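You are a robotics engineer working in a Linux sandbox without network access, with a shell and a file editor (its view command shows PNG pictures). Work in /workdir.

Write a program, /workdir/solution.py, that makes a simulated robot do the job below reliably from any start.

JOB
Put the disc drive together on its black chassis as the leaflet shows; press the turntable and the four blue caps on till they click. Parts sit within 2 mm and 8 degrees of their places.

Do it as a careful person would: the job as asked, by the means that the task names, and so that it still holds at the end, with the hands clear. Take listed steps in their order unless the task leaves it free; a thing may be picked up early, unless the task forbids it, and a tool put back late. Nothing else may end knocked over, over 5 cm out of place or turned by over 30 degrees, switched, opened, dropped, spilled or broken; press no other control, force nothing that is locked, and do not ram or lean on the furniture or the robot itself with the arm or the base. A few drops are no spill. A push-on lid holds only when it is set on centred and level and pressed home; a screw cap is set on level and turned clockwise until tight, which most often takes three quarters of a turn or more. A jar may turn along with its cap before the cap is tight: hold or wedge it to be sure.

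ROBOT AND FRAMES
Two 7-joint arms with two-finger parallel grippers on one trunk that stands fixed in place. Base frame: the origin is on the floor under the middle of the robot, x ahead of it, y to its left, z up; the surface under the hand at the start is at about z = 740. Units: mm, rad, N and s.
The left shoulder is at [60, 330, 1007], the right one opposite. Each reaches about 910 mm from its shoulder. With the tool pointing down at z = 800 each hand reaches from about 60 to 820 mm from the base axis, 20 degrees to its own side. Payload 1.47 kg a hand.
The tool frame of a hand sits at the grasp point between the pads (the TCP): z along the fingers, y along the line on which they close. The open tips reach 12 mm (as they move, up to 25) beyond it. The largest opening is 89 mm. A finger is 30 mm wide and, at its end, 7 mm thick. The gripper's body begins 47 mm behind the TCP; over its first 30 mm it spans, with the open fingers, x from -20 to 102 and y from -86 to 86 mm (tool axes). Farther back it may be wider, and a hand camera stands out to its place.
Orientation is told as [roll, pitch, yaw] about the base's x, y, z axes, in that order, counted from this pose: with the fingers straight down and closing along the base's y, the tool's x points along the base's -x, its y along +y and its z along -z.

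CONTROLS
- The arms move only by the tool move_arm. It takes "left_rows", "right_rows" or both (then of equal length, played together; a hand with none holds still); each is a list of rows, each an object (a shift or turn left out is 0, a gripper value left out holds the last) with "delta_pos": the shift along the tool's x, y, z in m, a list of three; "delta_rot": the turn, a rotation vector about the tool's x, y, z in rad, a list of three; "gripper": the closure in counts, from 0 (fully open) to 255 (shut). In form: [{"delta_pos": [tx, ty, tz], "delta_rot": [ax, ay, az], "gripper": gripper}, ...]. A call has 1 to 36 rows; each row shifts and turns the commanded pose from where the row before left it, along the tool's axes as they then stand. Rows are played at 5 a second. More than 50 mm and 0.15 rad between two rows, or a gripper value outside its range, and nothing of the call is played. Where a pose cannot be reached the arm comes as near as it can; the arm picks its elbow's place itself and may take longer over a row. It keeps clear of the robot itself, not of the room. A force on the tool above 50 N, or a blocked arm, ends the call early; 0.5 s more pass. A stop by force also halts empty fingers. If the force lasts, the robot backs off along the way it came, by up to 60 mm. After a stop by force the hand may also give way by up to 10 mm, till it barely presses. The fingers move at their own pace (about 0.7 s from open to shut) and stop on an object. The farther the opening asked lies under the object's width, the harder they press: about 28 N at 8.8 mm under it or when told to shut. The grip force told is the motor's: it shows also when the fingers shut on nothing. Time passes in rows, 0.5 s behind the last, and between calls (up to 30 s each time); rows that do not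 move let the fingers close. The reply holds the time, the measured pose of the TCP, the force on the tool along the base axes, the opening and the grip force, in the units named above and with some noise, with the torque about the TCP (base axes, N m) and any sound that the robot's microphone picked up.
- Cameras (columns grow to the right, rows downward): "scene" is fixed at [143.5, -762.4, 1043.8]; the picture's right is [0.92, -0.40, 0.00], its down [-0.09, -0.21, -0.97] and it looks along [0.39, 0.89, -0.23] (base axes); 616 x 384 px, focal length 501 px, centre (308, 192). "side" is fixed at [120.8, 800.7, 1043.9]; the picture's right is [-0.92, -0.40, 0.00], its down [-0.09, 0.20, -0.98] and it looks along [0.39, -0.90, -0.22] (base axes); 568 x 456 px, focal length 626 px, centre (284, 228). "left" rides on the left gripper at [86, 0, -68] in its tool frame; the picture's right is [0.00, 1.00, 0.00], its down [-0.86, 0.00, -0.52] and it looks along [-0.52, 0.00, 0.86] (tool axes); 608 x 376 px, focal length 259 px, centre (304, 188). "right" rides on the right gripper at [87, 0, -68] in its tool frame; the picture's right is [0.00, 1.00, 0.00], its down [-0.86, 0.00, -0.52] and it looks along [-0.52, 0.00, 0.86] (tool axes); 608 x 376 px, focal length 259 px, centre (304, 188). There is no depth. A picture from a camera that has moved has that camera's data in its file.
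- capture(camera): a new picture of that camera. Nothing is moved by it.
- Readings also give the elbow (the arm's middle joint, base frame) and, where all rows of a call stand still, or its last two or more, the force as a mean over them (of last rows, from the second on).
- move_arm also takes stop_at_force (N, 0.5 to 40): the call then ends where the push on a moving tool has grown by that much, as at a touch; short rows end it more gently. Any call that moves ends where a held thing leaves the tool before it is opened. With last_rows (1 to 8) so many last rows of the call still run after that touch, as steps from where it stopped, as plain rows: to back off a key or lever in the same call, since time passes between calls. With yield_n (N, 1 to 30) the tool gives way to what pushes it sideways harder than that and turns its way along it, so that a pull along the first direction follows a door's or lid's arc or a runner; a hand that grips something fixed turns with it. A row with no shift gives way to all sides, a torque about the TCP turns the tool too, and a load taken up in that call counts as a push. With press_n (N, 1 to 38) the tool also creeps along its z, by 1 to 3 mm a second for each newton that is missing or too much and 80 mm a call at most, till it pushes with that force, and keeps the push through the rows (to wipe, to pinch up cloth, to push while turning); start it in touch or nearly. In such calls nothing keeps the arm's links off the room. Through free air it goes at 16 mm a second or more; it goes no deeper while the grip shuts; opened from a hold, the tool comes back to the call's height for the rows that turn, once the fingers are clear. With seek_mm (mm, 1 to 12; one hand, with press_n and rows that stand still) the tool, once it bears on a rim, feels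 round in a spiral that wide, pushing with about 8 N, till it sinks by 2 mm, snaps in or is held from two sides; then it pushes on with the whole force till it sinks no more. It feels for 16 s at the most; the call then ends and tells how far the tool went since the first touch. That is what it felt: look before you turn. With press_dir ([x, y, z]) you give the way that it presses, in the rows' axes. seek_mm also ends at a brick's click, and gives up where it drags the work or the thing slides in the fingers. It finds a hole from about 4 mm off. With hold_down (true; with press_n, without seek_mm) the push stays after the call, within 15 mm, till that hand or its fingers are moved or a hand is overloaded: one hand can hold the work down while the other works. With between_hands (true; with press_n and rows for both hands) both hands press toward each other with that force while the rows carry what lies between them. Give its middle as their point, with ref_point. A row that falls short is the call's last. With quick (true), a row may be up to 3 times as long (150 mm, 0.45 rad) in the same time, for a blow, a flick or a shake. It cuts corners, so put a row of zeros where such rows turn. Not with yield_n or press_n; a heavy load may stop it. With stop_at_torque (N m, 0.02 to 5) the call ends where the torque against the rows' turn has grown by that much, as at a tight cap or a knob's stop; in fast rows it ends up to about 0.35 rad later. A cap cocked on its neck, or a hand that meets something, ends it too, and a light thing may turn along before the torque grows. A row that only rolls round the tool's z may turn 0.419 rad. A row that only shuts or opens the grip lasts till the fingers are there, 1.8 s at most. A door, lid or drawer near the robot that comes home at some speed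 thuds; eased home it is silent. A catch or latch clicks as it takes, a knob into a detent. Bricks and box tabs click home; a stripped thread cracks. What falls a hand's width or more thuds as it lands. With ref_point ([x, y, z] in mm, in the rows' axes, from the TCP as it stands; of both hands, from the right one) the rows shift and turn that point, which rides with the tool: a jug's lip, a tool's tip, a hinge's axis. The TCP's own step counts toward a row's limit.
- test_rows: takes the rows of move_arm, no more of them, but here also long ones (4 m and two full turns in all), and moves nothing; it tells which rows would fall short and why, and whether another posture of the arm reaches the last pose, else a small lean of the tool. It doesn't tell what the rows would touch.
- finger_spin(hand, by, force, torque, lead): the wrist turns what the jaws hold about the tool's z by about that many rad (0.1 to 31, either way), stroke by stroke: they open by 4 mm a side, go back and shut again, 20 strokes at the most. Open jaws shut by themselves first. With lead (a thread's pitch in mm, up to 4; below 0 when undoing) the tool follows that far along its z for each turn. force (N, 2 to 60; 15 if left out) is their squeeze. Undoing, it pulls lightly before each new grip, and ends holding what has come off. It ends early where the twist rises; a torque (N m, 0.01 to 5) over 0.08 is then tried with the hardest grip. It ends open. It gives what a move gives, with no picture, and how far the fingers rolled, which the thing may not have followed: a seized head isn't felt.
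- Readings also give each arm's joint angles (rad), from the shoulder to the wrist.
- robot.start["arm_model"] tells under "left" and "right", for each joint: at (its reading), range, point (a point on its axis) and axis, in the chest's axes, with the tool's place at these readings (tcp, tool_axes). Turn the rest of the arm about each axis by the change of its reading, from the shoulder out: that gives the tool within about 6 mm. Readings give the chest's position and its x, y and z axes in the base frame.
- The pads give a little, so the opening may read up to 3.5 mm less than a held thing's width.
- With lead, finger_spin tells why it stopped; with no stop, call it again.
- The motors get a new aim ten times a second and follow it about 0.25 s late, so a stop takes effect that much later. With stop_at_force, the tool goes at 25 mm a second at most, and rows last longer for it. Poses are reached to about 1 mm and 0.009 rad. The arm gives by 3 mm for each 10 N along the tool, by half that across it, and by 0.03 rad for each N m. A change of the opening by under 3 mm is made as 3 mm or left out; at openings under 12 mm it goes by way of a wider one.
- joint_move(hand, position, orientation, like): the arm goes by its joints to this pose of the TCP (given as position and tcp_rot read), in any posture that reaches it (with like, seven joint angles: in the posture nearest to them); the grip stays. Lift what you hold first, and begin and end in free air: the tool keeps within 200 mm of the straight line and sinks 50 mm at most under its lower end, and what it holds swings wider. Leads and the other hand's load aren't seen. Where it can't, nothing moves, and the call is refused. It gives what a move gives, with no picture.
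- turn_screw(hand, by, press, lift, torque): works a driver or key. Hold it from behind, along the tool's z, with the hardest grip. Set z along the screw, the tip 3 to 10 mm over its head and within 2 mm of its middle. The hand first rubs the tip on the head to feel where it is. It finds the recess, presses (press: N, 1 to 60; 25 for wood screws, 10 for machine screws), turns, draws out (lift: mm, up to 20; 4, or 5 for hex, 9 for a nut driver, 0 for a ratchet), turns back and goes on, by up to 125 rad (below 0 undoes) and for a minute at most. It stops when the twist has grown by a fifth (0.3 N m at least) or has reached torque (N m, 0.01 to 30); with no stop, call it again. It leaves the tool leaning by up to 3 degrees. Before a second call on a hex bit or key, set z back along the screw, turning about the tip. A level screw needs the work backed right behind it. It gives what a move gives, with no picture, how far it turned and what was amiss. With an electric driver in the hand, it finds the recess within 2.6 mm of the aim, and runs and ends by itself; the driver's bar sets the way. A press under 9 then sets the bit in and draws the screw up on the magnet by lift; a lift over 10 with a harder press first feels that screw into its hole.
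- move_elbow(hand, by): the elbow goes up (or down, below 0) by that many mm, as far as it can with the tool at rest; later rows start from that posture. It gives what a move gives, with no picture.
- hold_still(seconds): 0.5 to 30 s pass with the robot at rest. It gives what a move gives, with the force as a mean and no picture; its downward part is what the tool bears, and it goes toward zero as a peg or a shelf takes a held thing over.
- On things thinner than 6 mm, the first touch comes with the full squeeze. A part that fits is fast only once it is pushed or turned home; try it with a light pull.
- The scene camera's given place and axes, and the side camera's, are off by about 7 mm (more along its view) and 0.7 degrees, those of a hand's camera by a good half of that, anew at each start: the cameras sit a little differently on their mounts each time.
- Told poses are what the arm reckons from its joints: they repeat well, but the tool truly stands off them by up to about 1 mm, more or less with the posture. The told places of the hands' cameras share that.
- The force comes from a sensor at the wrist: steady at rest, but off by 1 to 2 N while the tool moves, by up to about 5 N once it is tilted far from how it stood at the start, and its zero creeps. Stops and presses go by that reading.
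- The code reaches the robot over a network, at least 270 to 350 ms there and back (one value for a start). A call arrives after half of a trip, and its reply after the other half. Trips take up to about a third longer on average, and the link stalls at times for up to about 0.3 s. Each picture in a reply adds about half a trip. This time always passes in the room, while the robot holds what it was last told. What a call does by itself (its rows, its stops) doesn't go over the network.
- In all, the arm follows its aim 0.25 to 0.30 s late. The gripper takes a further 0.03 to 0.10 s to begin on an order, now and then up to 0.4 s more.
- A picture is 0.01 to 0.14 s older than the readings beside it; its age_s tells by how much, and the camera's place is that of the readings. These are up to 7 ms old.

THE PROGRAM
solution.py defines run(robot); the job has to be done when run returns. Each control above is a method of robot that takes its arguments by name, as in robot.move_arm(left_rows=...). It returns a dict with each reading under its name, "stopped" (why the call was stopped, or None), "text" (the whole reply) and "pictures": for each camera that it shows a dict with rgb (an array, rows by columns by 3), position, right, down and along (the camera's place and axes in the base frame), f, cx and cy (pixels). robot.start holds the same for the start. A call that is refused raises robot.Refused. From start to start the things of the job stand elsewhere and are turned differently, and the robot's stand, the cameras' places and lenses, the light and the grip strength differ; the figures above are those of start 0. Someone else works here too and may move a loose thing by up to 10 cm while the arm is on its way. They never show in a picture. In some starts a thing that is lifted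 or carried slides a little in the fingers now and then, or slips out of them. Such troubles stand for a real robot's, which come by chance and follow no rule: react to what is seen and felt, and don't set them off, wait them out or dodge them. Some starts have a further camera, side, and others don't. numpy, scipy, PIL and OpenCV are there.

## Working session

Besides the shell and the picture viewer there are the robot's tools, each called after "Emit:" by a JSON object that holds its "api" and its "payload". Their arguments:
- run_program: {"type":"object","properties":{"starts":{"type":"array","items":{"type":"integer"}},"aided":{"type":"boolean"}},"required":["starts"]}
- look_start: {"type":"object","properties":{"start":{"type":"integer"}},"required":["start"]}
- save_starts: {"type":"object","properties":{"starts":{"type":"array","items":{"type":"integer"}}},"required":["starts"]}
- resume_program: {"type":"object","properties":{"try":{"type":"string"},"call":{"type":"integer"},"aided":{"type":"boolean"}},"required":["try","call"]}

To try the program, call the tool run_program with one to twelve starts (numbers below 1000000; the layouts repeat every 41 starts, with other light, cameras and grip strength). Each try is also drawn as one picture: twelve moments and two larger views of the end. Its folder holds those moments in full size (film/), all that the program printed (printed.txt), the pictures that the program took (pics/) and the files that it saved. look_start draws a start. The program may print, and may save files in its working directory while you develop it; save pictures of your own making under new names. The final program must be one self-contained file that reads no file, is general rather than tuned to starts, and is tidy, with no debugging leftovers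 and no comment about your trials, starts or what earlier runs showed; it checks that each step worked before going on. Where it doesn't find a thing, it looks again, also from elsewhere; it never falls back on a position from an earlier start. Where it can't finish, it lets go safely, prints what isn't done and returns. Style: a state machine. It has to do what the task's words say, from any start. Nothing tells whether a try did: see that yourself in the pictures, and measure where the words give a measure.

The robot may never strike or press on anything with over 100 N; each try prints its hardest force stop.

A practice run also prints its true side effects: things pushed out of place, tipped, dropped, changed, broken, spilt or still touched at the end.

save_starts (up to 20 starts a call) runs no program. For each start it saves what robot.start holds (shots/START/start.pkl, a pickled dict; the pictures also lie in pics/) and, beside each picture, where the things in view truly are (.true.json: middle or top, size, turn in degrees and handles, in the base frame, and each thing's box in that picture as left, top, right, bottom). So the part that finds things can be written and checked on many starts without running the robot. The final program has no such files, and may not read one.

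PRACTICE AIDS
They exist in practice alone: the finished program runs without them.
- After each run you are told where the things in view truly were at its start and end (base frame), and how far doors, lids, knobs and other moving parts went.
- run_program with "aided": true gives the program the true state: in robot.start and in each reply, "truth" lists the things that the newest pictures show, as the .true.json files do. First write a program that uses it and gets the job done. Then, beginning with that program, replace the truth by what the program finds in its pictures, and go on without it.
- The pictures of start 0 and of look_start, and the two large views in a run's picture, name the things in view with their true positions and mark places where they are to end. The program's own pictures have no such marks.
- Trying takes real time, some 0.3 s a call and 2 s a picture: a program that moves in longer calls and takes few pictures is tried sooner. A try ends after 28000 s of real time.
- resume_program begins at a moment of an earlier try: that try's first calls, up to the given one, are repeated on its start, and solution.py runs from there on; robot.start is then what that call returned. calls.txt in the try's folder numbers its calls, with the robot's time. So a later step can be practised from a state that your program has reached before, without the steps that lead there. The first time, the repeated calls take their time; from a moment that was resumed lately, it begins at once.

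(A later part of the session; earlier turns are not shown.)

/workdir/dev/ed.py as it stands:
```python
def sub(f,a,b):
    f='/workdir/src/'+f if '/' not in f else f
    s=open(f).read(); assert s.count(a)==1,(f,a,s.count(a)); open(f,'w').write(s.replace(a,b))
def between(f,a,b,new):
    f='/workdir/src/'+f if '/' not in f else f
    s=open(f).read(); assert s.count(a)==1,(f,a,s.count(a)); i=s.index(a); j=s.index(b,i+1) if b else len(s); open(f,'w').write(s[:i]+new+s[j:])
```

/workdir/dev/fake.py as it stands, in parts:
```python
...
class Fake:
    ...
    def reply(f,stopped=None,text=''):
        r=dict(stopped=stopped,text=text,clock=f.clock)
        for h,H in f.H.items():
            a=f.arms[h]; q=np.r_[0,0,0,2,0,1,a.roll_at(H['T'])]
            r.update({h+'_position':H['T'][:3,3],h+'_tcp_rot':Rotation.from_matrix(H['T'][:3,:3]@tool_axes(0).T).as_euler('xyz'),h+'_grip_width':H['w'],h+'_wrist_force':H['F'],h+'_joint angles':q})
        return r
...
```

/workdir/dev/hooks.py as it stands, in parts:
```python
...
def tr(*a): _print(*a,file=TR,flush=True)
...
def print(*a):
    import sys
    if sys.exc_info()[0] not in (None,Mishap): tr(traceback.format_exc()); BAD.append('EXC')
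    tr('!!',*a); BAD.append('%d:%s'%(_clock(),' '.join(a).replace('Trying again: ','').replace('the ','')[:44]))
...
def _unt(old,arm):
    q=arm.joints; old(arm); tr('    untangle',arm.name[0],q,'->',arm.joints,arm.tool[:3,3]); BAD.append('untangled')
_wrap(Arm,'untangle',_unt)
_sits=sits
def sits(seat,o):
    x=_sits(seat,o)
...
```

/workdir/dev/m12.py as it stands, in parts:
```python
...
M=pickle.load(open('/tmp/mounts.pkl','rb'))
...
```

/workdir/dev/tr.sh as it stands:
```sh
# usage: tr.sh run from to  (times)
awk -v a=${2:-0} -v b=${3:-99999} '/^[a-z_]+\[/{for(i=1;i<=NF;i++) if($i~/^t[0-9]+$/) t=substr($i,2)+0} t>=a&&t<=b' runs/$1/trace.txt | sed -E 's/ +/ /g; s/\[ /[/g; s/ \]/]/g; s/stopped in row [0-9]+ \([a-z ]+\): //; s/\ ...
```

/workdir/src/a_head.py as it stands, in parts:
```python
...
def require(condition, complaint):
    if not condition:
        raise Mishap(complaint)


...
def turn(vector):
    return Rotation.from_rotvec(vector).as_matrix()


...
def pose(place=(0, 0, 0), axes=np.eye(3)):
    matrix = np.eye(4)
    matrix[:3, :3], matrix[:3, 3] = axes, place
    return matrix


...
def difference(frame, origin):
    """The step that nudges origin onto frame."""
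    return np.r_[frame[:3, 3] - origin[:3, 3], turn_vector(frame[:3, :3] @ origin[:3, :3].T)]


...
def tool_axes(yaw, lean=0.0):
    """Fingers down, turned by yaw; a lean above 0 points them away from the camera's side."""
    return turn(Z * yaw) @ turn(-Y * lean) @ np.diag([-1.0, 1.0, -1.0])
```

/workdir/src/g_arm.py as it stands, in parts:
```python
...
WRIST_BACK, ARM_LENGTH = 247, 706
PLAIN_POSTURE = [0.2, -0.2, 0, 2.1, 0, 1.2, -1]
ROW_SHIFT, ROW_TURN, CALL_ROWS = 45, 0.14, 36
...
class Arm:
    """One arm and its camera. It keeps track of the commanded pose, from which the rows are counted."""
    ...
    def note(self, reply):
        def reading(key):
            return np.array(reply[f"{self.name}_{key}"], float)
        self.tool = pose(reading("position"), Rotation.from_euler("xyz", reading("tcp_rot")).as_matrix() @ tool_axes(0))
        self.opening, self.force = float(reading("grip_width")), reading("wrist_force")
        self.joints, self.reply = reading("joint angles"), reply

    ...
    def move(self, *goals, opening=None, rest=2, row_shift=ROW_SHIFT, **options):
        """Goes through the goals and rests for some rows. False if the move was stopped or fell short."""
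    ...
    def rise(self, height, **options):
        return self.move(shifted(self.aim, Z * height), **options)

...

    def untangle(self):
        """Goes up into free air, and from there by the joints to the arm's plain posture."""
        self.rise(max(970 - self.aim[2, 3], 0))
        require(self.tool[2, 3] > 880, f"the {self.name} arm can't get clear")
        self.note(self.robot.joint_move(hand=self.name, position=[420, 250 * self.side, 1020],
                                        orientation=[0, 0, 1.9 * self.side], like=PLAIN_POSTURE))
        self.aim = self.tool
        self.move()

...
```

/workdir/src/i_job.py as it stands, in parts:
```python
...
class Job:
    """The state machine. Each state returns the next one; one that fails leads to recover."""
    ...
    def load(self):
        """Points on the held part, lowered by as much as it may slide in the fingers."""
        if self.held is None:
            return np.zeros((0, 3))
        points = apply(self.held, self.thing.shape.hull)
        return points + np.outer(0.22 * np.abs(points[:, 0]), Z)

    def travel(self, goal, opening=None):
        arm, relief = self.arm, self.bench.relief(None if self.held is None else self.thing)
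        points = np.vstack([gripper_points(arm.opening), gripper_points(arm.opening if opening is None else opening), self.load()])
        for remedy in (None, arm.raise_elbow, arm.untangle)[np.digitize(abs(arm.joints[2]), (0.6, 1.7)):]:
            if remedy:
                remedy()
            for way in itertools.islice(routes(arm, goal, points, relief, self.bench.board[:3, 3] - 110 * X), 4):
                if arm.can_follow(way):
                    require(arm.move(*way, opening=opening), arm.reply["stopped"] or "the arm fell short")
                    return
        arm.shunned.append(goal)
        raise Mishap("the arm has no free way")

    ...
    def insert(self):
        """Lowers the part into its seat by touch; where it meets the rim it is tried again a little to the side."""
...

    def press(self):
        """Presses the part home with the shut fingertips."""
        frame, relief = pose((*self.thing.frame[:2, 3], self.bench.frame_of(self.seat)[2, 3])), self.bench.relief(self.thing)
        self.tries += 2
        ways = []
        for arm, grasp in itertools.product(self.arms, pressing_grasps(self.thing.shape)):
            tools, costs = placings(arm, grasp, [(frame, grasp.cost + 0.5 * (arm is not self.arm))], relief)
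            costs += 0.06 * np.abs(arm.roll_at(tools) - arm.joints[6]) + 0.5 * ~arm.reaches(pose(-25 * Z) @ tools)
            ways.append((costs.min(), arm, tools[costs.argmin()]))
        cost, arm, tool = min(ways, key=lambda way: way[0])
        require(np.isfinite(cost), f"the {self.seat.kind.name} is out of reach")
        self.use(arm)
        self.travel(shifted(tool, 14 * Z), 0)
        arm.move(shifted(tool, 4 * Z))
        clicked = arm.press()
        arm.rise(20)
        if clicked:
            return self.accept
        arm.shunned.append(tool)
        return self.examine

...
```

```bash
cd /workdir; W=200 bash dev/tr.sh 018_start262 1174 1700 | grep -v -E '^ (File|state|old|~|r=|self\.|def |remedy|q=|orient|\^|return|raise)|^Traceback|^$|like|load|pre ' | head -70; grep -h untangle runs/0*/trace.txt | grep -v -E 'File|tr\(' | cut -c1-170
```

```text
insert[cap] t1174 #160
 cannot r [721.8 -107.6 814.8] q [0.7 1 -0.5 1.2 -2.7 -1.1 2] row 3, 4, 5, 6 (row 3: the arm is stretched; short by 24.0 mm and 0.017 rad; another posture of the arm reaches the last pose)
 cannot r [721.8 -107.6 814.8] q [0.7 1 -0.5 1.2 -2.7 -1.1 2] row 3, 4, 5, 6 (row 3: the arm is stretched; short by 27.0 mm and 0.017 rad; another posture of the arm reaches the last pose)
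 cannot r [721.8 -107.6 814.8] q [0.7 1 -0.5 1.2 -2.7 -1.1 2] row 4, 5, 6, 7 (row 4: the arm is stretched; short by 30.0 mm and 0.017 rad; another posture of the arm reaches the last pose)
 cannot r [721.8 -107.6 814.8] q [0.7 1 -0.5 1.2 -2.7 -1.1 2] row 4, 5, 6, 7 (row 4: the arm is stretched; short by 36.0 mm and 0.017 rad; another posture of the arm reaches the last pose)
 elbow r [0.7 1 -0.5 1.2 -2.7 -1.1 2] -> [0.5 0.9 -0.2 1.1 -2.9 -1.1 2.2] tool [0.2 0.1 0.3]
 cannot r [721.8 -107.6 814.8] q [0.5 0.9 -0.2 1.1 -2.9 -1.1 2.2] row 3, 4, 5, 6 (row 3: the arm is stretched; short by 25.0 mm and 0.017 rad; another posture of the arm reaches the last pose)
 cannot r [721.8 -107.6 814.8] q [0.5 0.9 -0.2 1.1 -2.9 -1.1 2.2] row 3, 4, 5, 6 (row 3: the arm is stretched; short by 26.0 mm and 0.0 rad; another posture of the arm reaches the last pose)
 cannot r [721.8 -107.6 814.8] q [0.5 0.9 -0.2 1.1 -2.9 -1.1 2.2] row 4, 5, 6, 7 (row 4: the arm is stretched; short by 30.0 mm and 0.017 rad; another posture of the arm reaches the last pose)
 cannot r [721.8 -107.6 814.8] q [0.5 0.9 -0.2 1.1 -2.9 -1.1 2.2] row 4, 5, 6, 7 (row 4: the arm is stretched; short by 36.0 mm and 0.017 rad; another posture of the arm reaches the last pose)
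Refused: it found no way there; nothing moved
!! Trying again: it found no way there; nothing moved.
recover[cap] t1181 #160
set_down[cap] t1184 #160
 down left [-0.2 0.2 3.1] stop
examine[cap] t1194 #160
 cannot r [607.6 -74.3 812.6] q [0.7 1.2 -0.5 0.7 -2.6 -1.3 2.2] row 2, 3 (row 2: the arm is stretched; short by 24.0 mm and 0.0 rad; another posture of the arm reaches the last pose)
 cannot r [607.6 -74.3 812.6] q [0.7 1.2 -0.5 0.7 -2.6 -1.3 2.2] row 2, 3 (row 2: the arm is stretched; short by 27.0 mm and 0.0 rad; another posture of the arm reaches the last pose)
 cannot r [607.6 -74.3 812.6] q [0.7 1.2 -0.5 0.7 -2.6 -1.3 2.2] row 3, 4 (row 3: the arm is stretched; short by 33.0 mm and 0.0 rad; another posture of the arm reaches the last pose)
 cannot r [607.6 -74.3 812.6] q [0.7 1.2 -0.5 0.7 -2.6 -1.3 2.2] row 3, 4 (row 3: joint 6 at its end (1 is at the shoulder); short by 39.0 mm and 0.0 rad; another posture of the arm reaches the last p
 elbow r [0.7 1.2 -0.5 0.7 -2.6 -1.3 2.2] -> [0.7 1.2 -0.5 0.7 -2.6 -1.3 2.2] tool [0 0 -0.1]
 cannot r [607.6 -74.3 812.6] q [0.7 1.2 -0.5 0.7 -2.6 -1.3 2.2] row 2, 3 (row 2: the arm is stretched; short by 19.0 mm and 0.017 rad; another posture of the arm reaches the last pose)
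 cannot r [607.6 -74.3 812.6] q [0.7 1.2 -0.5 0.7 -2.6 -1.3 2.2] row 2, 3 (row 2: the arm is stretched; short by 27.0 mm and 0.0 rad; another posture of the arm reaches the last pose)
 cannot r [607.6 -74.3 812.6] q [0.7 1.2 -0.5 0.7 -2.6 -1.3 2.2] row 3, 4 (row 3: joint 6 at its end (1 is at the shoulder); short by 28.0 mm and 0.0 rad; another posture of the arm reaches the last p
 cannot r [607.6 -74.3 812.6] q [0.7 1.2 -0.5 0.7 -2.6 -1.3 2.2] row 3, 4 (row 3: joint 6 at its end (1 is at the shoulder); short by 39.0 mm and 0.0 rad; another posture of the arm reaches the last p
 mv r t1200 at [540.2 -35.2 889.2] miss [-1 -1.2 -80.8] F [-0.2 -1 0.9] w 19.2 
 untangle r [0.7 1.2 -0.5 0.7 -2.6 -1.3 2.2] -> [0.2 -0.4 -0 2.3 -0 1.3 -1] [420.2 -249.8 1019.7]
 rec cap True [542.6 -29.5 754.4] tilt 0 e0.53 p0.72 TRUE cap d[-0.6 0.5 -0.4] tilt 0
 plan right SEAT cost 0.9 w14 lean -0 world lean 0 at [4 0 28.4]
pick[cap] t1217 #163
insert[cap] t1230 #165
 down left [1 0.5 11.2] stop
 down left [0.6 -0.3 3.2] 
examine[cap] t1253 #167
 confirmed cap [-0.3 0.2 1.9] e0.66 p0.84 TRUE cap d[-1.3 -0.2 -1.3] tilt 0
 doubt feed motor
press[cap] t1263 #170
 mv r t1274 at [732.9 -99.1 807.4] miss [0.4 -0.1 4.3] F [-0.1 -1.5 6.4] w 0.0 
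 mv r t1275 at [733.4 -99.2 807.1] miss [0.9 -0.2 7.5] F [-2.3 -2.4 11.2] w 0.0 
 mv r t1277 at [733.5 -99 806.8] miss [1.5 -0.1 10.7] F [-3 -2.5 14.4] w 0.0 
 mv r t1279 at [734 -98.8 806.6] miss [2.5 0.2 14] F [-4.6 -3.1 17.7] w 0.0 
 mv r t1280 at [733.9 -98.7 806.6] miss [3.4 0.5 17.5] F [-2.5 -2.9 20.3] w 0.0 
 mv r t1282 at [733.9 -98.7 805.8] miss [4.3 0.9 20.2] F [-4.2 -3.6 24.1] w 0.0 : snap
inspect[cap] t1286 #170
examine[feed motor] t1286 #170
 confirmed feed motor [-0.8 -0.3 0.3] e0.54 p0.59 TRUE feed motor d[-1 0.7 -1.8] tilt 0
examine[cap] t1295 #173
 rec cap True [601.5 -247.4 754.4] tilt 0 e0.49 p0.78 TRUE cap d[-0.5 0.4 -0.4] tilt 0
 plan right SEAT cost 1.3 w14 lean -10 world lean -10 at [-1.1 0 29.8]
pick[cap] t1307 #176
insert[cap] t1320 #178
!! Trying again: the cap slid in the fingers.
recover[cap] t1324 #179
set_down[cap] t1327 #179
 down left [0 0.2 2.9] stop
examine[cap] t1338 #179
 rec cap True [542.6 -70.5 754.4] tilt 0 e0.53 p0.73 TRUE cap d[-0.6 0.5 -0.4] tilt 0
 plan right SEAT cost 1.3 w14 lean -10 world lean -10 at [-1.1 0 29.8]
pick[cap] t1348 #182
insert[cap] t1361 #184
 down left [-0.5 -0.2 8.6] stop
examine[cap] t1374 #185
 confirmed cap [-0.3 0.2 2.1] e0.66 p0.76 TRUE cap d[-1.1 -0.2 -1.9] tilt 0
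 sits False [-0.4 0.7 2.5] tilt 0.0 
 doubt small gear
press[cap] t1384 #188
 mv r t1395 at [730.6 10.2 808.9] miss [0.4 0.1 4.3] F [-0.6 -1.2 5.4] w 0.0 
 mv r t1397 at [731 10.2 808.7] miss [0.9 0.1 7.6] F [-2.4 -2.1 8.7] w 0.0 
 mv r t1398 at [731.5 10.4 808.3] miss [1.8 0.3 10.7] F [-4.4 -4.1 13.5] w 0.0 
 mv r t1400 at [731.7 10.5 808.2] miss [2.9 0.6 14.1] F [-4.1 -3.6 16] w 0.0 
    untangle r [ 3.  -0.6 -2.5  1.7 -0.4  1.   0. ] -> [ 0.2 -0.4  0.   2.3  0.   1.3 -1. ] [ 420.1 -249.3 1020.1]
    untangle r [ 0.3  0.5  0.1  1.7 -0.1  0.9 -0.2] -> [ 0.2 -0.4  0.   2.3  0.   1.3 -1. ] [ 420.  -250.  1019.7]
    untangle l [ 0.4  0.5  0.   1.7 -0.   0.9 -0.2] -> [ 0.2 -0.4 -0.   2.3 -0.   1.3 -1. ] [ 419.8  249.9 1019.9]
    untangle l [ 0.3  0.5  0.1  1.7 -0.   0.9 -0.2] -> [ 0.2 -0.4  0.   2.3 -0.   1.3 -1. ] [ 419.6  250.3 1020. ]
    untangle r [ 0.7  1.2 -0.5  0.7 -2.6 -1.3  2.2] -> [ 0.2 -0.4 -0.   2.3 -0.   1.3 -1. ] [ 420.2 -249.8 1019.7]
    untangle r [-1.5  0.6  1.8  1.9 -0.6  1.4 -2.7] -> [ 0.2 -0.4  0.   2.3  0.   1.3 -1. ] [ 419.6 -249.8 1020. ]
```

```bash
cd /workdir; python -c "
import pickle,numpy as np,pprint
s=pickle.load(open('shots/0/start.pkl','rb'))
pprint.pprint(s['arm_model'],width=200,compact=True)
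print(s['chest position'],s['chest axes'])
"; grep -n -E 'joint_move' runs/018_start262/calls.txt | head -5; sed -n 660,680p runs/018_start262/calls.txt
```

```text
{'left': {'at': [0.48066, -0.08604, 0.04538, 1.95075, 0.00297, 1.27618, -2.61607],
          'axis': [[0.0, 0.0, -1.0], [0.4624, 0.8867, 0.0], [0.0763, -0.0398, -0.9963], [0.502, 0.8649, 0.0039], [-0.8284, 0.4795, 0.2897], [0.5012, 0.8653, 0.001], [-0.0012, -0.0005, 1.0]],
          'point': [[60.0, 330.0, 0.0], [60.0, 330.0, 0.0], [37.7, 341.7, 291.9], [82.9, 315.4, 296.4], [385.9, 139.7, 271.4], [385.9, 139.7, 271.4], [451.8, 101.6, 174.4]],
          'range': [[-3.05433, 3.05433], [-2.02458, 2.05949], [-3.05433, 3.05433], [-0.05236, 3.15905], [-3.05433, 3.05433], [-1.65806, 3.10669], [-3.05433, 3.05433]],
          'slides': [False, False, False, False, False, False, False],
          'tcp': [451.9, 101.7, 24.6],
          'tool_axes': [[-1.0, -0.0005, -0.0012], [-0.0005, 1.0, 0.0005], [0.0012, 0.0005, -1.0]]},
 'right': {'at': [1.32401, -0.69604, -0.75538, 2.16665, -0.45588, 1.52629, -2.4213],
           'axis': [[0.0, 0.0, 1.0], [-0.9697, 0.2442, 0.0], [-0.1566, -0.6218, 0.7674], [-0.5774, 0.688, 0.4396], [0.7511, 0.6587, -0.0444], [-0.6594, 0.7518, -0.0002], [0.0002, -0.0001, -1.0]],
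           'point': [[60.0, -330.0, 0.0], [60.0, -330.0, 0.0], [14.1, -512.2, 224.8], [56.2, -492.5, 249.3], [338.2, -290.5, 303.7], [338.2, -290.5, 303.7], [395.4, -240.4, 206.7]],
           'range': [[-3.05433, 3.05433], [-2.02458, 2.05949], [-3.05433, 3.05433], [-0.05236, 3.15905], [-3.05433, 3.05433], [-1.65806, 3.10669], [-3.05433, 3.05433]],
           'slides': [False, False, False, False, False, False, False],
           'tcp': [395.4, -240.4, 56.9],
           'tool_axes': [[-1.0, 0.0003, -0.0002], [0.0003, 1.0, -0.0001], [0.0002, -0.0001, -1.0]]}}
[-0.0, -0.1, 1007.2] [[1.0, -0.0002, 0.0], [0.0002, 1.0, 0.0], [0.0, 0.0, 1.0]]
767:767 1205.4 s joint_move
660 1048.9 s move_arm
661 1050.5 s move_arm
662 1052.0 s move_arm
663 1053.7 s move_arm
664 1055.3 s move_arm
665 1056.8 s move_arm
666 1058.5 s move_arm
667 1060.1 s move_arm
668 1061.6 s move_arm
669 1063.3 s move_arm
670 1064.9 s move_arm
671 1066.4 s move_arm
672 1068.2 s move_arm
673 1069.8 s move_arm
674 1071.2 s move_arm
675 1073.0 s move_arm
676 1074.6 s move_arm
677 1076.1 s move_arm
678 1077.8 s move_arm
679 1079.5 s move_arm
680 1080.9 s move_arm
```

```bash
cd /workdir; cat dev/ed.py dev/build.py; sed -n 1,200p dev/fake.py | grep -n -E 'joint|arm_model|def ' ; cat > /tmp/q.py <<'E'
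import pickle,glob,numpy as np
np.set_printoptions(precision=2,suppress=True,linewidth=200)
for f in sorted(glob.glob('runs/01[2-8]_*/log.pkl')):
    try: L=pickle.load(open(f,'rb'))
    except Exception as e: print(f,e); continue
    n=0
    for e in L:
        q=e.get('joints')
        if q is not None and (abs(q[2])>1.5 or abs(q[4])>1.5 or q[5]<0.05):
            n+=1
            if n<=3: print(f.split('/')[1],e['state'],e['arm'][0],round(e['clock']),q,e['tool'][:3,3].round())
E
python /tmp/q.py
```

```text
def sub(f,a,b):
    f='/workdir/src/'+f if '/' not in f else f
    s=open(f).read(); assert s.count(a)==1,(f,a,s.count(a)); open(f,'w').write(s.replace(a,b))
def between(f,a,b,new):
    f='/workdir/src/'+f if '/' not in f else f
    s=open(f).read(); assert s.count(a)==1,(f,a,s.count(a)); i=s.index(a); j=s.index(b,i+1) if b else len(s); open(f,'w').write(s[:i]+new+s[j:])
import glob,sys
s='\n'.join(open(f).read().rstrip('\n')+'\n\n' for f in sorted(glob.glob('/workdir/src/*.py'))).rstrip('\n')+'\n'
if sys.argv[1:]!=['final']:
    s='import os; os.environ["OMP_NUM_THREADS"]=os.environ["OPENBLAS_NUM_THREADS"]="1"; import cv2; cv2.setNumThreads(1)\n'+s
    s+=open('/workdir/dev/hooks.py').read().replace('#EXTRA','\n'.join(open('/workdir/dev/'+f).read() for f in sys.argv[1:]))
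open('/workdir/solution.py','w').write(s); exec(compile(s,'s','exec'),{'__name__':'__main__'}); print(s.count('\n'),'lines')
7:lib=open('/workdir/dev/lib.py').read(); exec(lib[lib.index('import json'):lib.index('def raw_proj')]); exec(lib[lib.index('BOARDS='):lib.index('def log_of')])
13:    def __init__(f):
19:        f.H={h:dict(T=pose(f.start[h+'_position'],tool_axes(0)),w=88.8,held=None,F=np.zeros(3),q=f.start[h+'_joint angles']) for h in('left','right')}
22:    def seatF(f,seat): return (f.chassis if seat.base is CHASSIS else next((p['F'] for p in f.parts if p['k'].shape is seat.base),np.eye(4)))@pose(seat.place)
23:    def render(f,cam,fo,w,h):
48:    def capture(f,camera):
53:    def reply(f,stopped=None,text=''):
57:            r.update({h+'_position':H['T'][:3,3],h+'_tcp_rot':Rotation.from_matrix(H['T'][:3,:3]@tool_axes(0).T).as_euler('xyz'),h+'_grip_width':H['w'],h+'_wrist_force':H['F'],h+'_joint angles':q})
59:    def test_rows(f,**k): return {'every row is in reach':1,'text':''}
60:    def move_elbow(f,hand,by): return f.reply()
61:    def floor(f,p):
69:    def over(f,p): return np.linalg.norm((p['F']-f.chassis)[:2,3])<110
70:    def settle(f,p):
75:    def move_arm(f,stop_at_force=None,**k):
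012_start123 pick r 678 [-0.84 -0.27  0.6   3.08 -0.95 -0.31  0.78] [ 373. -320.  803.]
012_start123 pick r 685 [-0.36 -0.04  0.43  3.14  0.05 -0.43  0.04] [ 372. -319.  777.]
012_start124 examine l 280 [ 0.1   0.61  0.26  1.92 -0.13  0.04 -0.13] [688.  93. 827.]
012_start133 pick r 902 [-0.08  0.86  0.07  1.76  0.01 -0.34 -0.07] [ 791. -348.  798.]
012_start133 pick r 908 [-0.07  0.93  0.07  1.73  0.01 -0.38 -0.08] [ 791. -348.  772.]
012_start134 examine r 1004 [-1.81 -0.18  2.2   2.43  0.26  0.62 -1.12] [ 448. -178.  807.]
012_start134 examine r 1008 [-1.89  0.34  2.24  2.68 -0.41  0.71 -0.61] [ 370. -202.  835.]
012_start134 examine r 1012 [-1.96  0.23  2.56  2.78 -0.23  0.56 -0.5 ] [ 314. -142.  806.]
012_start139 pick r 1038 [ 2.22 -0.94 -2.39  2.88  0.07 -1.49 -0.65] [ 459. -378.  794.]
012_start139 pick r 1044 [ 2.27 -1.04 -2.48  2.83  0.   -1.54 -0.67] [ 458. -378.  768.]
012_start139 examine r 1065 [ 2.78 -1.29 -1.71  1.44  1.87 -1.48 -2.37] [ 542. -191.  825.]
012_start150 pick r 989 [ 0.67  0.9  -0.39  2.1   0.33 -0.8   0.25] [ 695. -208.  793.]
012_start150 pick r 994 [ 0.65  0.97 -0.37  2.06  0.35 -0.83  0.27] [ 694. -208.  768.]
012_start156 pick r 763 [ 0.23 -0.12  0.36  2.79 -1.9   0.32  2.42] [ 366. -146.  800.]
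012_start156 pick r 769 [ 0.24  0.    0.37  2.77 -2.04  0.4   2.58] [ 364. -146.  774.]
012_start160 examine l 1072 [ 0.23  0.57  0.17  1.94  0.24  0.04 -0.41] [679.  87. 831.]
012_start161 pick r 239 [ 0.22  0.26 -0.11  2.52  0.26  0.02 -0.19] [ 533. -300.  777.]
012_start161 pick r 800 [ 0.45  0.17 -0.29  2.57 -0.37  0.03  0.53] [ 517. -240.  801.]
012_start161 pick r 805 [ 0.48  0.26 -0.32  2.56 -0.39 -0.06  0.55] [ 517. -240.  776.]
012_start162 examine l 616 [ 1.11  0.99 -0.97  1.4  -2.3  -1.19  2.4 ] [472.  45. 814.]
012_start162 examine l 621 [ 1.29  0.69 -0.83  1.67 -2.57 -1.04  2.63] [386.  26. 846.]
012_start162 examine l 626 [ 1.25  0.84 -0.61  1.4  -2.64 -1.06  2.91] [365. -61. 814.]
014_start170 pick r 188 [ 1.14  0.46 -0.01  2.23 -1.69  0.95  2.63] [412.  60. 794.]
014_start170 pick r 193 [ 1.14  0.54 -0.    2.2  -1.72  0.96  2.69] [411.  59. 768.]
014_start179 pick l 138 [ 0.12  0.11 -0.01  2.53 -1.93  0.06  2.04] [470. 226. 798.]
014_start179 pick l 144 [ 0.08  0.2   0.06  2.48 -2.17  0.1   2.3 ] [468. 225. 773.]
014_start179 examine l 997 [ 0.75  0.52 -0.31  2.04  0.21  0.02  0.05] [649.  71. 840.]
014_start182 pick l 299 [ 1.27  1.09 -0.86  1.73  0.03 -0.05  1.01] [693. -14. 798.]
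014_start182 pick l 305 [ 1.25  1.15 -0.85  1.71  0.05 -0.09  1.02] [692. -15. 772.]
014_start199 pick l 850 [ 1.06  1.08  0.45  1.33 -1.76  1.4   2.28] [ 402. -286.  794.]
014_start199 pick l 855 [ 1.07  1.13  0.43  1.31 -1.77  1.39  2.31] [ 400. -284.  768.]
015_start221 pick r 880 [-0.84  0.87  0.67  2.89  0.07 -1.48 -0.55] [ 458. -379.  795.]
015_start221 pick r 885 [-0.79  0.99  0.59  2.83  0.01 -1.54 -0.58] [ 458. -378.  769.]
015_start222 set_up r 0 [ 1.83 -0.67 -1.5   1.81 -0.67  1.42 -2.68] [ 557. -343. 1002.]
015_start222 pick r 190 [ 1.38  0.06 -0.38  2.87 -2.06  0.94  2.94] [ 358. -125.  795.]
015_start222 pick r 196 [ 1.29  0.2  -0.26  2.83 -2.09  0.97  3.06] [ 356. -126.  768.]
015_start244 examine l 594 [ 0.47  0.47  0.03  2.11 -0.05 -0.04  0.02] [609.  22. 835.]
017_start246 pick r 730 [ 0.32 -0.19 -0.59  2.82 -2.19 -0.03  1.91] [ 372. -320.  804.]
017_start246 pick r 736 [ 1.03 -0.09 -1.17  2.74 -2.63  0.04  2.48] [ 373. -320.  777.]
017_start247 examine l 303 [ 0.62  0.58 -0.22  1.96 -0.06  0.02  0.28] [669.  67. 827.]
017_start248 pick r 147 [ 1.14  0.61  0.33  2.03 -1.51  1.25  2.57] [312. 145. 794.]
017_start248 pick r 152 [ 1.15  0.68  0.32  2.   -1.54  1.26  2.61] [311. 146. 768.]
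017_start248 pick r 986 [ 0.87  0.46  0.54  2.35 -1.59  1.27  2.7 ] [311.  51. 793.]
017_start252 pick r 193 [ 1.1   0.47  0.05  2.24 -1.72  0.99  2.64] [412.  60. 794.]
017_start252 pick r 198 [ 1.1   0.54  0.05  2.21 -1.75  1.    2.7 ] [411.  60. 768.]
017_start255 pick r 816 [ 1.06  0.46  0.1   2.3  -1.74  1.09  2.71] [410.  31. 794.]
017_start255 pick r 821 [ 1.06  0.54  0.1   2.27 -1.77  1.11  2.77] [409.  31. 768.]
018_start249 pick r 883 [ 0.2   0.23  0.81  2.92 -2.31  1.28  2.97] [ 354. -104.  793.]
018_start249 pick r 888 [ 0.24  0.41  0.73  2.9  -2.38  1.43  2.98] [ 353. -104.  767.]
018_start262 pick r 975 [ 2.27 -0.9  -2.43  2.89  0.07 -1.49 -0.59] [ 459. -378.  795.]
018_start262 pick r 981 [ 2.3  -1.02 -2.5   2.83  0.01 -1.54 -0.63] [ 458. -377.  769.]
018_start262 examine r 1153 [ 0.94  0.82 -0.66  1.49 -2.59 -1.02  2.49] [472. -78. 806.]
018_start264 set_up r 0 [-0.95  0.69  1.51  1.7  -0.7   1.43 -2.49] [ 579. -237.  995.]
018_start264 pick l 315 [ 1.42  1.32 -1.02  1.77  0.27 -0.19  1.03] [690. -15. 796.]
018_start264 pick l 321 [ 1.4   1.39 -1.    1.74  0.29 -0.22  1.04] [690. -14. 769.]
018_start266 pick l 129 [ 0.74  0.21 -0.59  2.62 -0.24  0.02  0.61] [496. 266. 779.]
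018_start281 set_up r 0 [-1.45  0.58  1.76  1.95 -0.58  1.36 -2.66] [ 525. -318. 1000.]
018_start281 pick l 908 [ 1.    1.03  0.49  1.35 -1.66  1.3   2.2 ] [ 404. -284.  795.]
018_start281 pick l 914 [ 1.02  1.08  0.47  1.32 -1.67  1.29  2.23] [ 404. -284.  768.]
018_start283 examine l 976 [ 0.24  0.56  0.16  1.94  0.22  0.05 -0.39] [678.  84. 836.]
018_start284 pick r 197 [ 0.14  0.26 -0.09  2.53 -0.17  0.    0.22] [ 530. -299.  776.]
018_start284 pick r 795 [ 0.52  0.26 -0.3   2.55 -0.07 -0.02  0.3 ] [ 518. -239.  774.]
018_start288 examine l 280 [ 0.56  0.71 -0.18  1.82 -0.12  0.03  0.33] [695.  57. 801.]
```

```bash
cd /workdir; cp -r src /tmp/src_before_untangle; cat > /tmp/e.py <<'E'
import sys; sys.path.insert(0,'dev')
from ed import *
sub('g_arm.py','PLAIN_POSTURE = [0.2, -0.2, 0, 2.1, 0, 1.2, -1]','PLAIN_POSTURE = np.array([0.2, 0, 0, 1.9, 0, 1.24, -1])')
between('g_arm.py','    def untangle(self):','    def press(self','''    def tool_at(self, joints):
        model, frame = self.robot.start["arm_model"][self.name], pose(self.robot.start["chest position"])
        for point, axis, angle in zip(np.array(model["point"]), np.array(model["axis"]), joints - model["at"]):
            frame = frame @ pose(point, turn(axis * angle)) @ pose(-point)
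        return frame @ pose(model["tcp"], np.transpose(model["tool_axes"]))

    def untangle(self):
        """Goes up into free air, sets the upper arm upright, and then walks the other joints to the plain posture."""
        self.rise(max(970 - self.aim[2, 3], 0))
        for goal in (np.where([0, 1, 0, 1, 0, 0, 0], PLAIN_POSTURE, self.joints), PLAIN_POSTURE):
            for joints in np.linspace(self.joints, goal, int(np.abs(goal - self.joints).max() / 0.7) + 2)[1:]:
                tool = self.tool_at(joints)
                require(tool[2, 3] > 880, f"the {self.name} arm can't get clear")
                angles = Rotation.from_matrix(tool[:3, :3] @ tool_axes(0).T).as_euler("xyz")
                self.note(self.robot.joint_move(hand=self.name, position=tool[:3, 3].tolist(),
                                                orientation=angles.tolist(), like=joints.tolist()))
                self.aim = self.tool
        self.move()

    def remedies(self):
        """What to try in turn to free the way; the more awkward the posture, the further on the list begins."""
        wrist_flipped = abs(self.joints[4]) > 2 and self.joints[5] < -0.3
        first = 2 if wrist_flipped else np.digitize(abs(self.joints[2]), (0.6, 1.7))
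        return (None, self.raise_elbow, self.untangle)[first:]

''')
sub('i_job.py','''        for remedy in (None, arm.raise_elbow, arm.untangle)[np.digitize(abs(arm.joints[2]), (0.6, 1.7)):]:
            if remedy:
                remedy()
''','''        for remedy in arm.remedies():
            if remedy:
                with suppress(*self.troubles):
                    remedy()
''')
sub('/workdir/dev/hooks.py',"""    q=arm.joints; old(arm); tr('    untangle',arm.name[0],q,'->',arm.joints,arm.tool[:3,3]); BAD.append('untangled')""",
"""    q=arm.joints
    try: old(arm)
    except Exception as e: tr('    untangle FAILED',q,arm.joints,e); BAD.append('UNTANGLE FAILED'); raise
    tr('    untangle',arm.name[0],q,'->',arm.joints,arm.tool[:3,3]); BAD.append('untangled')""")
E
python /tmp/e.py; python dev/build.py; cat > /tmp/q.py <<'E'
import pickle,glob,numpy as np,types,sys
np.set_printoptions(precision=2,suppress=True,linewidth=200)
src='\n'.join(open(f).read() for f in sorted(glob.glob('src/*.py'))); M=types.ModuleType('m'); sys.modules['m']=M; exec(src,M.__dict__)
class R: start=pickle.load(open('shots/0/start.pkl','rb'))
A={n:M.Arm(R,n) for n in('left','right')}
for n,a in A.items(): print(n,a.tool_at(M.PLAIN_POSTURE))
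out=[]
for f in sorted(glob.glob('runs/01[2-8]_*/log.pkl')):
    try: L=pickle.load(open(f,'rb'))
    except Exception as e: continue
    for e in L:
        q=e.get('joints')
        if q is not None and (abs(q[2])>1.5 or abs(q[4])>2 and q[5]<0):
            a=A[e['arm']]; T=a.tool_at(q); d=M.difference(T,e['tool'])
            up=np.where([0,1,0,1,0,0,0],M.PLAIN_POSTURE,q)
            P=np.array([a.tool_at(j)[:3,3] for j in np.r_[np.linspace(q,up,20),np.linspace(up,M.PLAIN_POSTURE,20)]])
            print(f.split('/')[1],e['arm'][0],q,'err %.1f %.3f'%(np.linalg.norm(d[:3]),np.linalg.norm(d[3:])),'z0 %.0f zmin %.0f zmin2 %.0f'%(P[0,2],P[:,2].min(),P[20:,2].min()),'xmax %.0f at z %.0f'%tuple(P[P[:,0].argmax(),[0,2]]),'y',P[:,1].min().round(),P[:,1].max().round())
E
python /tmp/q.py | awk 'NR<9||NR%3==0'
```

```text
1813 lines
left [[   0.36   -0.93    0.    528.6 ]
 [  -0.93   -0.36   -0.    234.84]
 [   0.     -0.     -1.   1016.14]
 [   0.      0.      0.      1.  ]]
right [[   0.36    0.93    0.    528.52]
 [   0.93   -0.36    0.   -235.04]
 [   0.      0.     -1.   1016.13]
 [   0.      0.      0.      1.  ]]
012_start134 r [-1.81 -0.18  2.2   2.43  0.26  0.62 -1.12] err 0.3 0.002 z0 807 zmin 807 zmin2 1016 xmax 616 at z 1110 y -235.0 -82.0
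012_start134 r [-1.92 -0.01  2.46  2.56  0.02  0.58  0.24] err 0.2 0.001 z0 807 zmin 807 zmin2 1016 xmax 587 at z 1094 y -235.0 -12.0
012_start134 r [-2.19 -0.23  2.6   2.22  0.17  0.73  0.04] err 0.6 0.002 z0 832 zmin 832 zmin2 1016 xmax 591 at z 1086 y -235.0 -73.0
012_start134 r [-1.91 -0.48  2.56  1.98  0.37  0.78  0.7 ] err 0.6 0.003 z0 806 zmin 806 zmin2 1016 xmax 536 at z 1031 y -235.0 60.0
012_start134 r [-2.02 -0.69  2.64  1.62  0.4   0.93  0.85] err 0.6 0.003 z0 807 zmin 807 zmin2 1016 xmax 530 at z 1019 y -235.0 67.0
012_start134 r [-2.03 -0.29  2.59  2.12  0.22  0.78  0.95] err 0.6 0.002 z0 840 zmin 840 zmin2 1016 xmax 548 at z 1046 y -235.0 -0.0
012_start134 r [-1.89 -0.36  2.61  2.14  0.28  0.7   1.06] err 0.9 0.002 z0 806 zmin 806 zmin2 1016 xmax 539 at z 1033 y -235.0 85.0
012_start134 r [-1.88 -0.22  2.5   2.36  0.24  0.62  0.9 ] err 0.4 0.001 z0 801 zmin 801 zmin2 1016 xmax 559 at z 1060 y -235.0 38.0
012_start134 r [-2.59 -0.15  2.23  2.12  0.52  0.89 -1.51] err 0.2 0.001 z0 917 zmin 917 zmin2 1016 xmax 614 at z 1076 y -462.0 -235.0
012_start134 r [-2.02  0.04  2.46  2.24  0.32  1.   -1.89] err 0.6 0.001 z0 918 zmin 918 zmin2 1016 xmax 532 at z 1025 y -235.0 -51.0
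012_start134 r [-2.1  -0.3   2.48  2.21  0.29  0.72 -1.85] err 0.7 0.003 z0 816 zmin 816 zmin2 1016 xmax 599 at z 1091 y -235.0 -83.0
012_start134 r [-2.16 -0.59  2.5   1.83  0.44  0.87 -1.44] err 0.2 0.002 z0 812 zmin 812 zmin2 1016 xmax 584 at z 950 y -235.0 -80.0
012_start134 r [-2.38 -0.23  2.8   2.18  0.12  0.75 -1.23] err 0.8 0.002 z0 834 zmin 834 zmin2 1016 xmax 589 at z 1082 y -235.0 -78.0
012_start134 r [-2.2  -0.04  2.41  2.5   0.05  0.61 -1.14] err 0.3 0.001 z0 816 zmin 816 zmin2 1016 xmax 655 at z 1109 y -249.0 -200.0
012_start134 r [-2.19 -0.71  2.67  1.58  0.37  0.94 -1.46] err 0.8 0.001 z0 810 zmin 810 zmin2 1016 xmax 573 at z 810 y -235.0 5.0
012_start134 r [-2.07 -0.42  2.6   1.97  0.29  0.83 -1.45] err 0.3 0.001 z0 833 zmin 833 zmin2 1016 xmax 543 at z 1040 y -235.0 -5.0
012_start134 r [-2.75 -0.69  2.41  1.72  0.55  0.96 -1.61] err 0.5 0.003 z0 816 zmin 816 zmin2 1016 xmax 633 at z 913 y -455.0 -235.0
012_start134 r [-2.01 -0.5   2.63  1.92  0.33  0.8  -1.66] err 0.7 0.001 z0 812 zmin 812 zmin2 1016 xmax 538 at z 1033 y -235.0 41.0
012_start134 r [-2.03 -0.21  2.65  2.23  0.15  0.73 -1.58] err 0.8 0.003 z0 834 zmin 834 zmin2 1016 xmax 549 at z 1046 y -235.0 25.0
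012_start134 r [-2.66 -0.72  2.45  1.64  0.53  0.98 -1.71] err 1.3 0.002 z0 818 zmin 818 zmin2 1016 xmax 657 at z 861 y -372.0 -235.0
012_start134 r [-2.14 -0.33  2.61  2.16  0.25  0.7  -2.05] err 0.4 0.003 z0 812 zmin 812 zmin2 1016 xmax 578 at z 1093 y -235.0 -37.0
012_start134 r [-2.14 -0.08  2.51  2.39  0.07  0.69 -2.04] err 0.3 0.003 z0 833 zmin 833 zmin2 1016 xmax 614 at z 1093 y -235.0 -108.0
012_start134 r [-2.22 -0.61  2.66  1.65  0.33  0.97 -2.04] err 0.7 0.002 z0 841 zmin 841 zmin2 1016 xmax 574 at z 841 y -235.0 -29.0
012_start134 r [-2.13 -0.17  2.62  2.25  0.13  0.74 -1.96] err 0.9 0.002 z0 842 zmin 842 zmin2 1016 xmax 572 at z 1079 y -235.0 -42.0
012_start134 r [-2.35 -0.68  2.75  1.51  0.29  1.01 -2.03] err 0.7 0.002 z0 838 zmin 838 zmin2 1016 xmax 608 at z 838 y -235.0 -37.0
012_start134 r [-2.13 -0.21  2.65  2.22  0.15  0.74 -1.95] err 0.4 0.002 z0 837 zmin 837 zmin2 1016 xmax 563 at z 1070 y -235.0 -25.0
012_start139 r [ 2.78 -1.29 -1.71  1.44  1.87 -1.48 -2.37] err 0.8 0.002 z0 826 zmin 826 zmin2 1016 xmax 631 at z 1216 y -235.0 -12.0
012_start162 l [ 1.29  0.69 -0.83  1.67 -2.57 -1.04  2.63] err 0.4 0.003 z0 847 zmin 847 zmin2 1016 xmax 678 at z 1165 y -43.0 252.0
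012_start162 l [ 1.    0.9  -0.48  1.33 -2.71 -1.01  1.18] err 1.0 0.001 z0 782 zmin 782 zmin2 1016 xmax 675 at z 1165 y -49.0 251.0
012_start162 l [ 0.95  0.67 -0.53  1.7  -2.73 -0.9   0.78] err 0.7 0.003 z0 804 zmin 804 zmin2 1016 xmax 681 at z 1160 y -8.0 259.0
012_start162 l [ 0.94  1.49 -1.59  0.56 -1.6  -1.64  0.9 ] err 0.6 0.001 z0 815 zmin 815 zmin2 1016 xmax 714 at z 1234 y -47.0 388.0
012_start162 l [ 1.1   0.96 -0.71  1.37 -2.47 -1.05  1.62] err 0.8 0.001 z0 781 zmin 781 zmin2 1016 xmax 682 at z 1165 y -26.0 255.0
012_start162 l [ 1.09  0.54 -0.52  1.83 -2.81 -0.87  1.46] err 0.4 0.003 z0 823 zmin 823 zmin2 1016 xmax 672 at z 1160 y -51.0 252.0
012_start162 l [ 1.06  1.07 -0.6   1.   -2.58 -1.22  0.  ] err 0.8 0.004 z0 804 zmin 804 zmin2 1016 xmax 678 at z 1174 y -67.0 251.0
012_start162 l [ 0.97  0.9  -0.45  1.34 -2.72 -1.   -1.12] err 0.8 0.002 z0 781 zmin 781 zmin2 1016 xmax 676 at z 1165 y -44.0 252.0
012_start162 l [ 1.37  0.87 -0.85  1.23 -2.8  -1.21 -1.88] err 0.6 0.002 z0 900 zmin 900 zmin2 1016 xmax 675 at z 1154 y -50.0 251.0
012_start162 l [ 1.31  0.99 -0.94  1.   -2.69 -1.42 -1.65] err 0.6 0.002 z0 917 zmin 917 zmin2 1016 xmax 684 at z 1163 y -41.0 255.0
012_start162 l [ 1.48  1.   -1.18  1.26 -2.5  -1.28 -2.07] err 0.7 0.002 z0 901 zmin 901 zmin2 1016 xmax 688 at z 1177 y -34.0 257.0
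012_start162 l [ 1.3   1.01 -0.95  0.98 -2.68 -1.43 -1.65] err 0.4 0.003 z0 915 zmin 915 zmin2 1016 xmax 685 at z 1164 y -41.0 256.0
012_start162 l [ 1.48  1.   -1.16  1.25 -2.51 -1.28 -2.06] err 0.5 0.003 z0 900 zmin 900 zmin2 1016 xmax 687 at z 1177 y -33.0 257.0
012_start162 l [ 1.31  1.   -0.94  1.   -2.69 -1.41 -1.65] err 0.4 0.002 z0 916 zmin 916 zmin2 1016 xmax 684 at z 1163 y -40.0 255.0
012_start162 l [ 1.48  0.99 -1.15  1.25 -2.54 -1.27 -2.05] err 0.4 0.002 z0 901 zmin 901 zmin2 1016 xmax 686 at z 1177 y -34.0 257.0
012_start162 l [ 1.31  1.   -0.94  0.99 -2.68 -1.42 -1.65] err 0.3 0.002 z0 916 zmin 916 zmin2 1016 xmax 684 at z 1163 y -41.0 256.0
012_start162 l [ 1.48  0.99 -1.16  1.26 -2.52 -1.27 -2.05] err 1.2 0.003 z0 901 zmin 901 zmin2 1016 xmax 687 at z 1177 y -34.0 257.0
012_start162 l [ 1.3   1.01 -0.96  0.98 -2.67 -1.43 -1.66] err 0.5 0.001 z0 916 zmin 916 zmin2 1016 xmax 685 at z 1185 y -41.0 256.0
012_start162 l [ 1.06  1.3  -1.15  0.48 -2.36 -1.66 -1.4 ] err 0.9 0.003 z0 887 zmin 887 zmin2 1016 xmax 706 at z 1200 y -45.0 285.0
012_start162 l [ 1.4   0.89 -0.92  1.24 -2.75 -1.21 -1.92] err 0.4 0.001 z0 901 zmin 901 zmin2 1016 xmax 677 at z 1174 y -43.0 252.0
012_start162 l [ 1.31  1.   -0.94  1.   -2.69 -1.42 -1.66] err 0.9 0.002 z0 915 zmin 915 zmin2 1016 xmax 684 at z 1163 y -42.0 255.0
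012_start162 l [ 1.03  1.29 -1.06  0.44 -2.43 -1.67 -1.36] err 0.4 0.001 z0 887 zmin 887 zmin2 1016 xmax 703 at z 1200 y -45.0 279.0
012_start162 l [ 1.4   0.88 -0.91  1.24 -2.75 -1.22 -1.92] err 1.1 0.003 z0 900 zmin 900 zmin2 1016 xmax 677 at z 1175 y -44.0 252.0
012_start162 l [ 1.31  1.01 -0.95  0.99 -2.68 -1.42 -1.66] err 0.4 0.003 z0 914 zmin 914 zmin2 1016 xmax 684 at z 1163 y -40.0 256.0
012_start162 l [ 1.03  1.29 -1.02  0.43 -2.47 -1.66 -1.35] err 0.8 0.005 z0 888 zmin 888 zmin2 1016 xmax 702 at z 1199 y -45.0 277.0
012_start162 l [ 1.38  0.88 -0.89  1.23 -2.77 -1.22 -1.9 ] err 0.4 0.002 z0 901 zmin 901 zmin2 1016 xmax 676 at z 1175 y -46.0 252.0
012_start162 l [ 1.31  1.   -0.96  1.   -2.66 -1.42 -1.67] err 0.2 0.002 z0 917 zmin 917 zmin2 1016 xmax 685 at z 1185 y -41.0 256.0
012_start162 l [ 1.47  0.99 -1.15  1.25 -2.54 -1.27 -2.04] err 1.0 0.004 z0 900 zmin 900 zmin2 1016 xmax 687 at z 1177 y -33.0 257.0
015_start222 r [ 1.83 -0.67 -1.5   1.81 -0.67  1.42 -2.68] err 0.7 0.002 z0 1002 zmin 1002 zmin2 1015 xmax 557 at z 1002 y -344.0 -235.0
018_start262 r [ 2.3  -1.02 -2.5   2.83  0.01 -1.54 -0.63] err 0.5 0.001 z0 770 zmin 770 zmin2 1016 xmax 720 at z 1275 y -511.0 -235.0
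018_start262 r [ 0.51  0.98 -0.48  1.11 -2.71 -1.15  2.39] err 1.1 0.003 z0 806 zmin 806 zmin2 1016 xmax 701 at z 1186 y -291.0 -118.0
018_start264 r [-0.95  0.69  1.51  1.7  -0.7   1.43 -2.49] err 0.6 0.002 z0 995 zmin 995 zmin2 1015 xmax 579 at z 995 y -236.0 -222.0
```

```bash
cd /workdir; cat > dev/x_unt.py <<'E'
def run(robot):
    job=Job(robot); STATE['job']=job
    Q=[[2.3,-1.02,-2.5,2.83,0.01,-1.54,-0.63],[0.51,0.98,-0.48,1.11,-2.71,-1.15,2.39],[2.78,-1.29,-1.71,1.44,1.87,-1.48,-2.37],[-2.35,-0.68,2.75,1.51,0.29,1.01,-2.03],[0.94,1.49,-1.59,0.56,-1.6,-1.64,0.9]]
    for arm in job.arms[::-1]:
        other=job.arms[arm is job.arms[0]]
        other.move(pose((400, 470 * other.side, 1010), tool_axes(other.side * 1.9)))
        for q in np.array(Q)[::1 if arm.side<0 else 2]:
            up=np.where([0,1,0,1,0,0,0],PLAIN_POSTURE,q)
            q=next(j for j in np.linspace(q,up,30) if arm.tool_at(j)[2,3]>890)
            try:
                for goal in (up,q):
                    for joints in np.linspace(arm.joints, goal, int(np.abs(goal - arm.joints).max() / 0.7) + 2)[1:]:
                        tool=arm.tool_at(joints)
                        arm.note(robot.joint_move(hand=arm.name,position=tool[:3,3].tolist(),orientation=Rotation.from_matrix(tool[:3, :3] @ tool_axes(0).T).as_euler("xyz").tolist(),like=joints.tolist())); arm.aim=arm.tool
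            except robot.Refused as e: _print('tangle refused',q,arm.joints,e)
            q0,t=arm.joints,arm.reply['clock']
            try: arm.untangle(); _print(arm.name,q0,'->',arm.joints,'%.0f s'%(arm.reply['clock']-t),arm.tool[:3,3],arm.reply['stopped'])
            except Exception as e: _print('FAILED',q0,arm.joints,e)
_run0=run
E
python dev/build.py x_unt.py
```

```text
1832 lines
```

Emit:
{"api": "run_program", "payload": {"starts": [262], "aided": true}}

```text
start 262: the program ran to its end; ended at 281 s after 133 calls; force stops 0; side effects: none; picture: runs/019_start262/film.png
truly, at the start (base frame, mm): rubber damper middle [489.0, 77.0, 754.0], turned -106.0 degrees; rubber damper middle [552.0, -139.0, 754.0], turned 135.0 degrees; rubber damper middle [622.0, -188.0, 754.0], turned -94.0 degrees; rubber damper middle [579.0, 278.0, 754.0], turned 88.0 degrees; steel deck middle [703.0, 266.0, 761.0], turned -53.0 degrees; spindle motor middle [674.0, -208.0, 760.0], turned 100.0 degrees; feed motor middle [767.0, -105.0, 757.0], turned 6.0 degrees; small gear middle [597.0, 99.0, 754.0], turned 99.0 degrees; large gear middle [530.0, -77.0, 754.0], turned -40.0 degrees; laser sled middle [578.0, -406.0, 753.0], turned 125.0 degrees; retaining cap middle [496.0, 31.0, 754.0], turned 116.0 degrees; retaining cap middle [487.0, 110.0, 754.0], turned -116.0 degrees; retaining cap middle [601.0, -247.0, 754.0], turned -174.0 degrees; retaining cap middle [469.0, -380.0, 747.0], turned -103.0 degrees; turntable middle [632.0, -310.0, 754.0], turned -8.0 degrees; green antistatic board middle [641.0, -50.0, 747.0], turned -90.0 degrees
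truly, at the end (base frame, mm): rubber damper middle [489.0, 77.0, 754.0], turned -106.0 degrees; rubber damper middle [552.0, -139.0, 754.0], turned 135.0 degrees; rubber damper middle [622.0, -188.0, 754.0], turned -94.0 degrees; rubber damper middle [579.0, 278.0, 754.0], turned 88.0 degrees; steel deck middle [703.0, 266.0, 761.0], turned -53.0 degrees; spindle motor middle [674.0, -208.0, 760.0], turned 100.0 degrees; feed motor middle [767.0, -105.0, 757.0], turned 6.0 degrees; small gear middle [597.0, 99.0, 754.0], turned 99.0 degrees; large gear middle [530.0, -77.0, 754.0], turned -40.0 degrees; laser sled middle [578.0, -406.0, 753.0], turned 125.0 degrees; retaining cap middle [496.0, 31.0, 754.0], turned 116.0 degrees; retaining cap middle [487.0, 110.0, 754.0], turned -116.0 degrees; retaining cap middle [601.0, -247.0, 754.0], turned -174.0 degrees; retaining cap middle [469.0, -380.0, 747.0], turned -103.0 degrees; turntable middle [632.0, -310.0, 754.0], turned -8.0 degrees; yellow duster middle [685.0, -615.0, 762.0], its own corners [[738.0, -559.0, 741.0], [783.0, -644.0, 743.0], [653.0, -582.0, 792.0], [633.0, -539.0, 741.0]], 20% lying open
right [ 2.2 -0.8 -2.4  2.6  0.  -1.6 -0.7] -> [ 1.5  0.  -1.3  1.9  0.   1.2 -1. ] 17 s [ 528.3 -235.5 1015.8] None
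right [ 0.5  0.7 -0.5  1.4 -2.7 -1.2  2.4] -> [ 0.6 -0.  -0.4  1.9  0.   1.2 -1. ] 17 s [ 528.5 -235.3 1016. ] None
right [ 2.8 -1.  -1.8  1.5  1.9 -1.4 -2.4] -> [ 1.3 -0.  -1.1  1.9 -0.   1.2 -1. ] 17 s [ 528.5 -234.5 1016. ] None
right [-2.3 -0.5  2.7  1.6  0.3  1.  -2.1] -> [-2.1 -0.   2.3  1.9  0.   1.2 -1. ] 18 s [ 528.2 -235.  1014.3] None
right [ 1.   1.3 -1.6  0.7 -1.6 -1.6  0.9] -> [ 1.   0.  -0.8  1.9  0.   1.2 -1. ] 18 s [ 527.9 -234.9 1015.5] None
left [ 2.2 -0.8 -2.4  2.6 -0.  -1.5 -0.7] -> [ 2.3  0.  -2.1  1.9  0.   1.2 -1. ] 20 s [ 528.3  235.4 1014.8] None
left [ 2.8 -1.1 -1.7  1.5  1.9 -1.5 -2.4] -> [ 1.  -0.  -0.8  1.9  0.   1.2 -1. ] 16 s [ 528.5  235.1 1015.3] None
left [ 0.9  1.3 -1.5  0.7 -1.7 -1.6  0.9] -> [ 1.   0.  -0.8  1.9  0.   1.2 -1. ] 18 s [ 528.3  235.5 1016.2] None
untangled|untangled|untangled|untangled|untangled|untangled|untangled|untangled real 154 cpu 1
```

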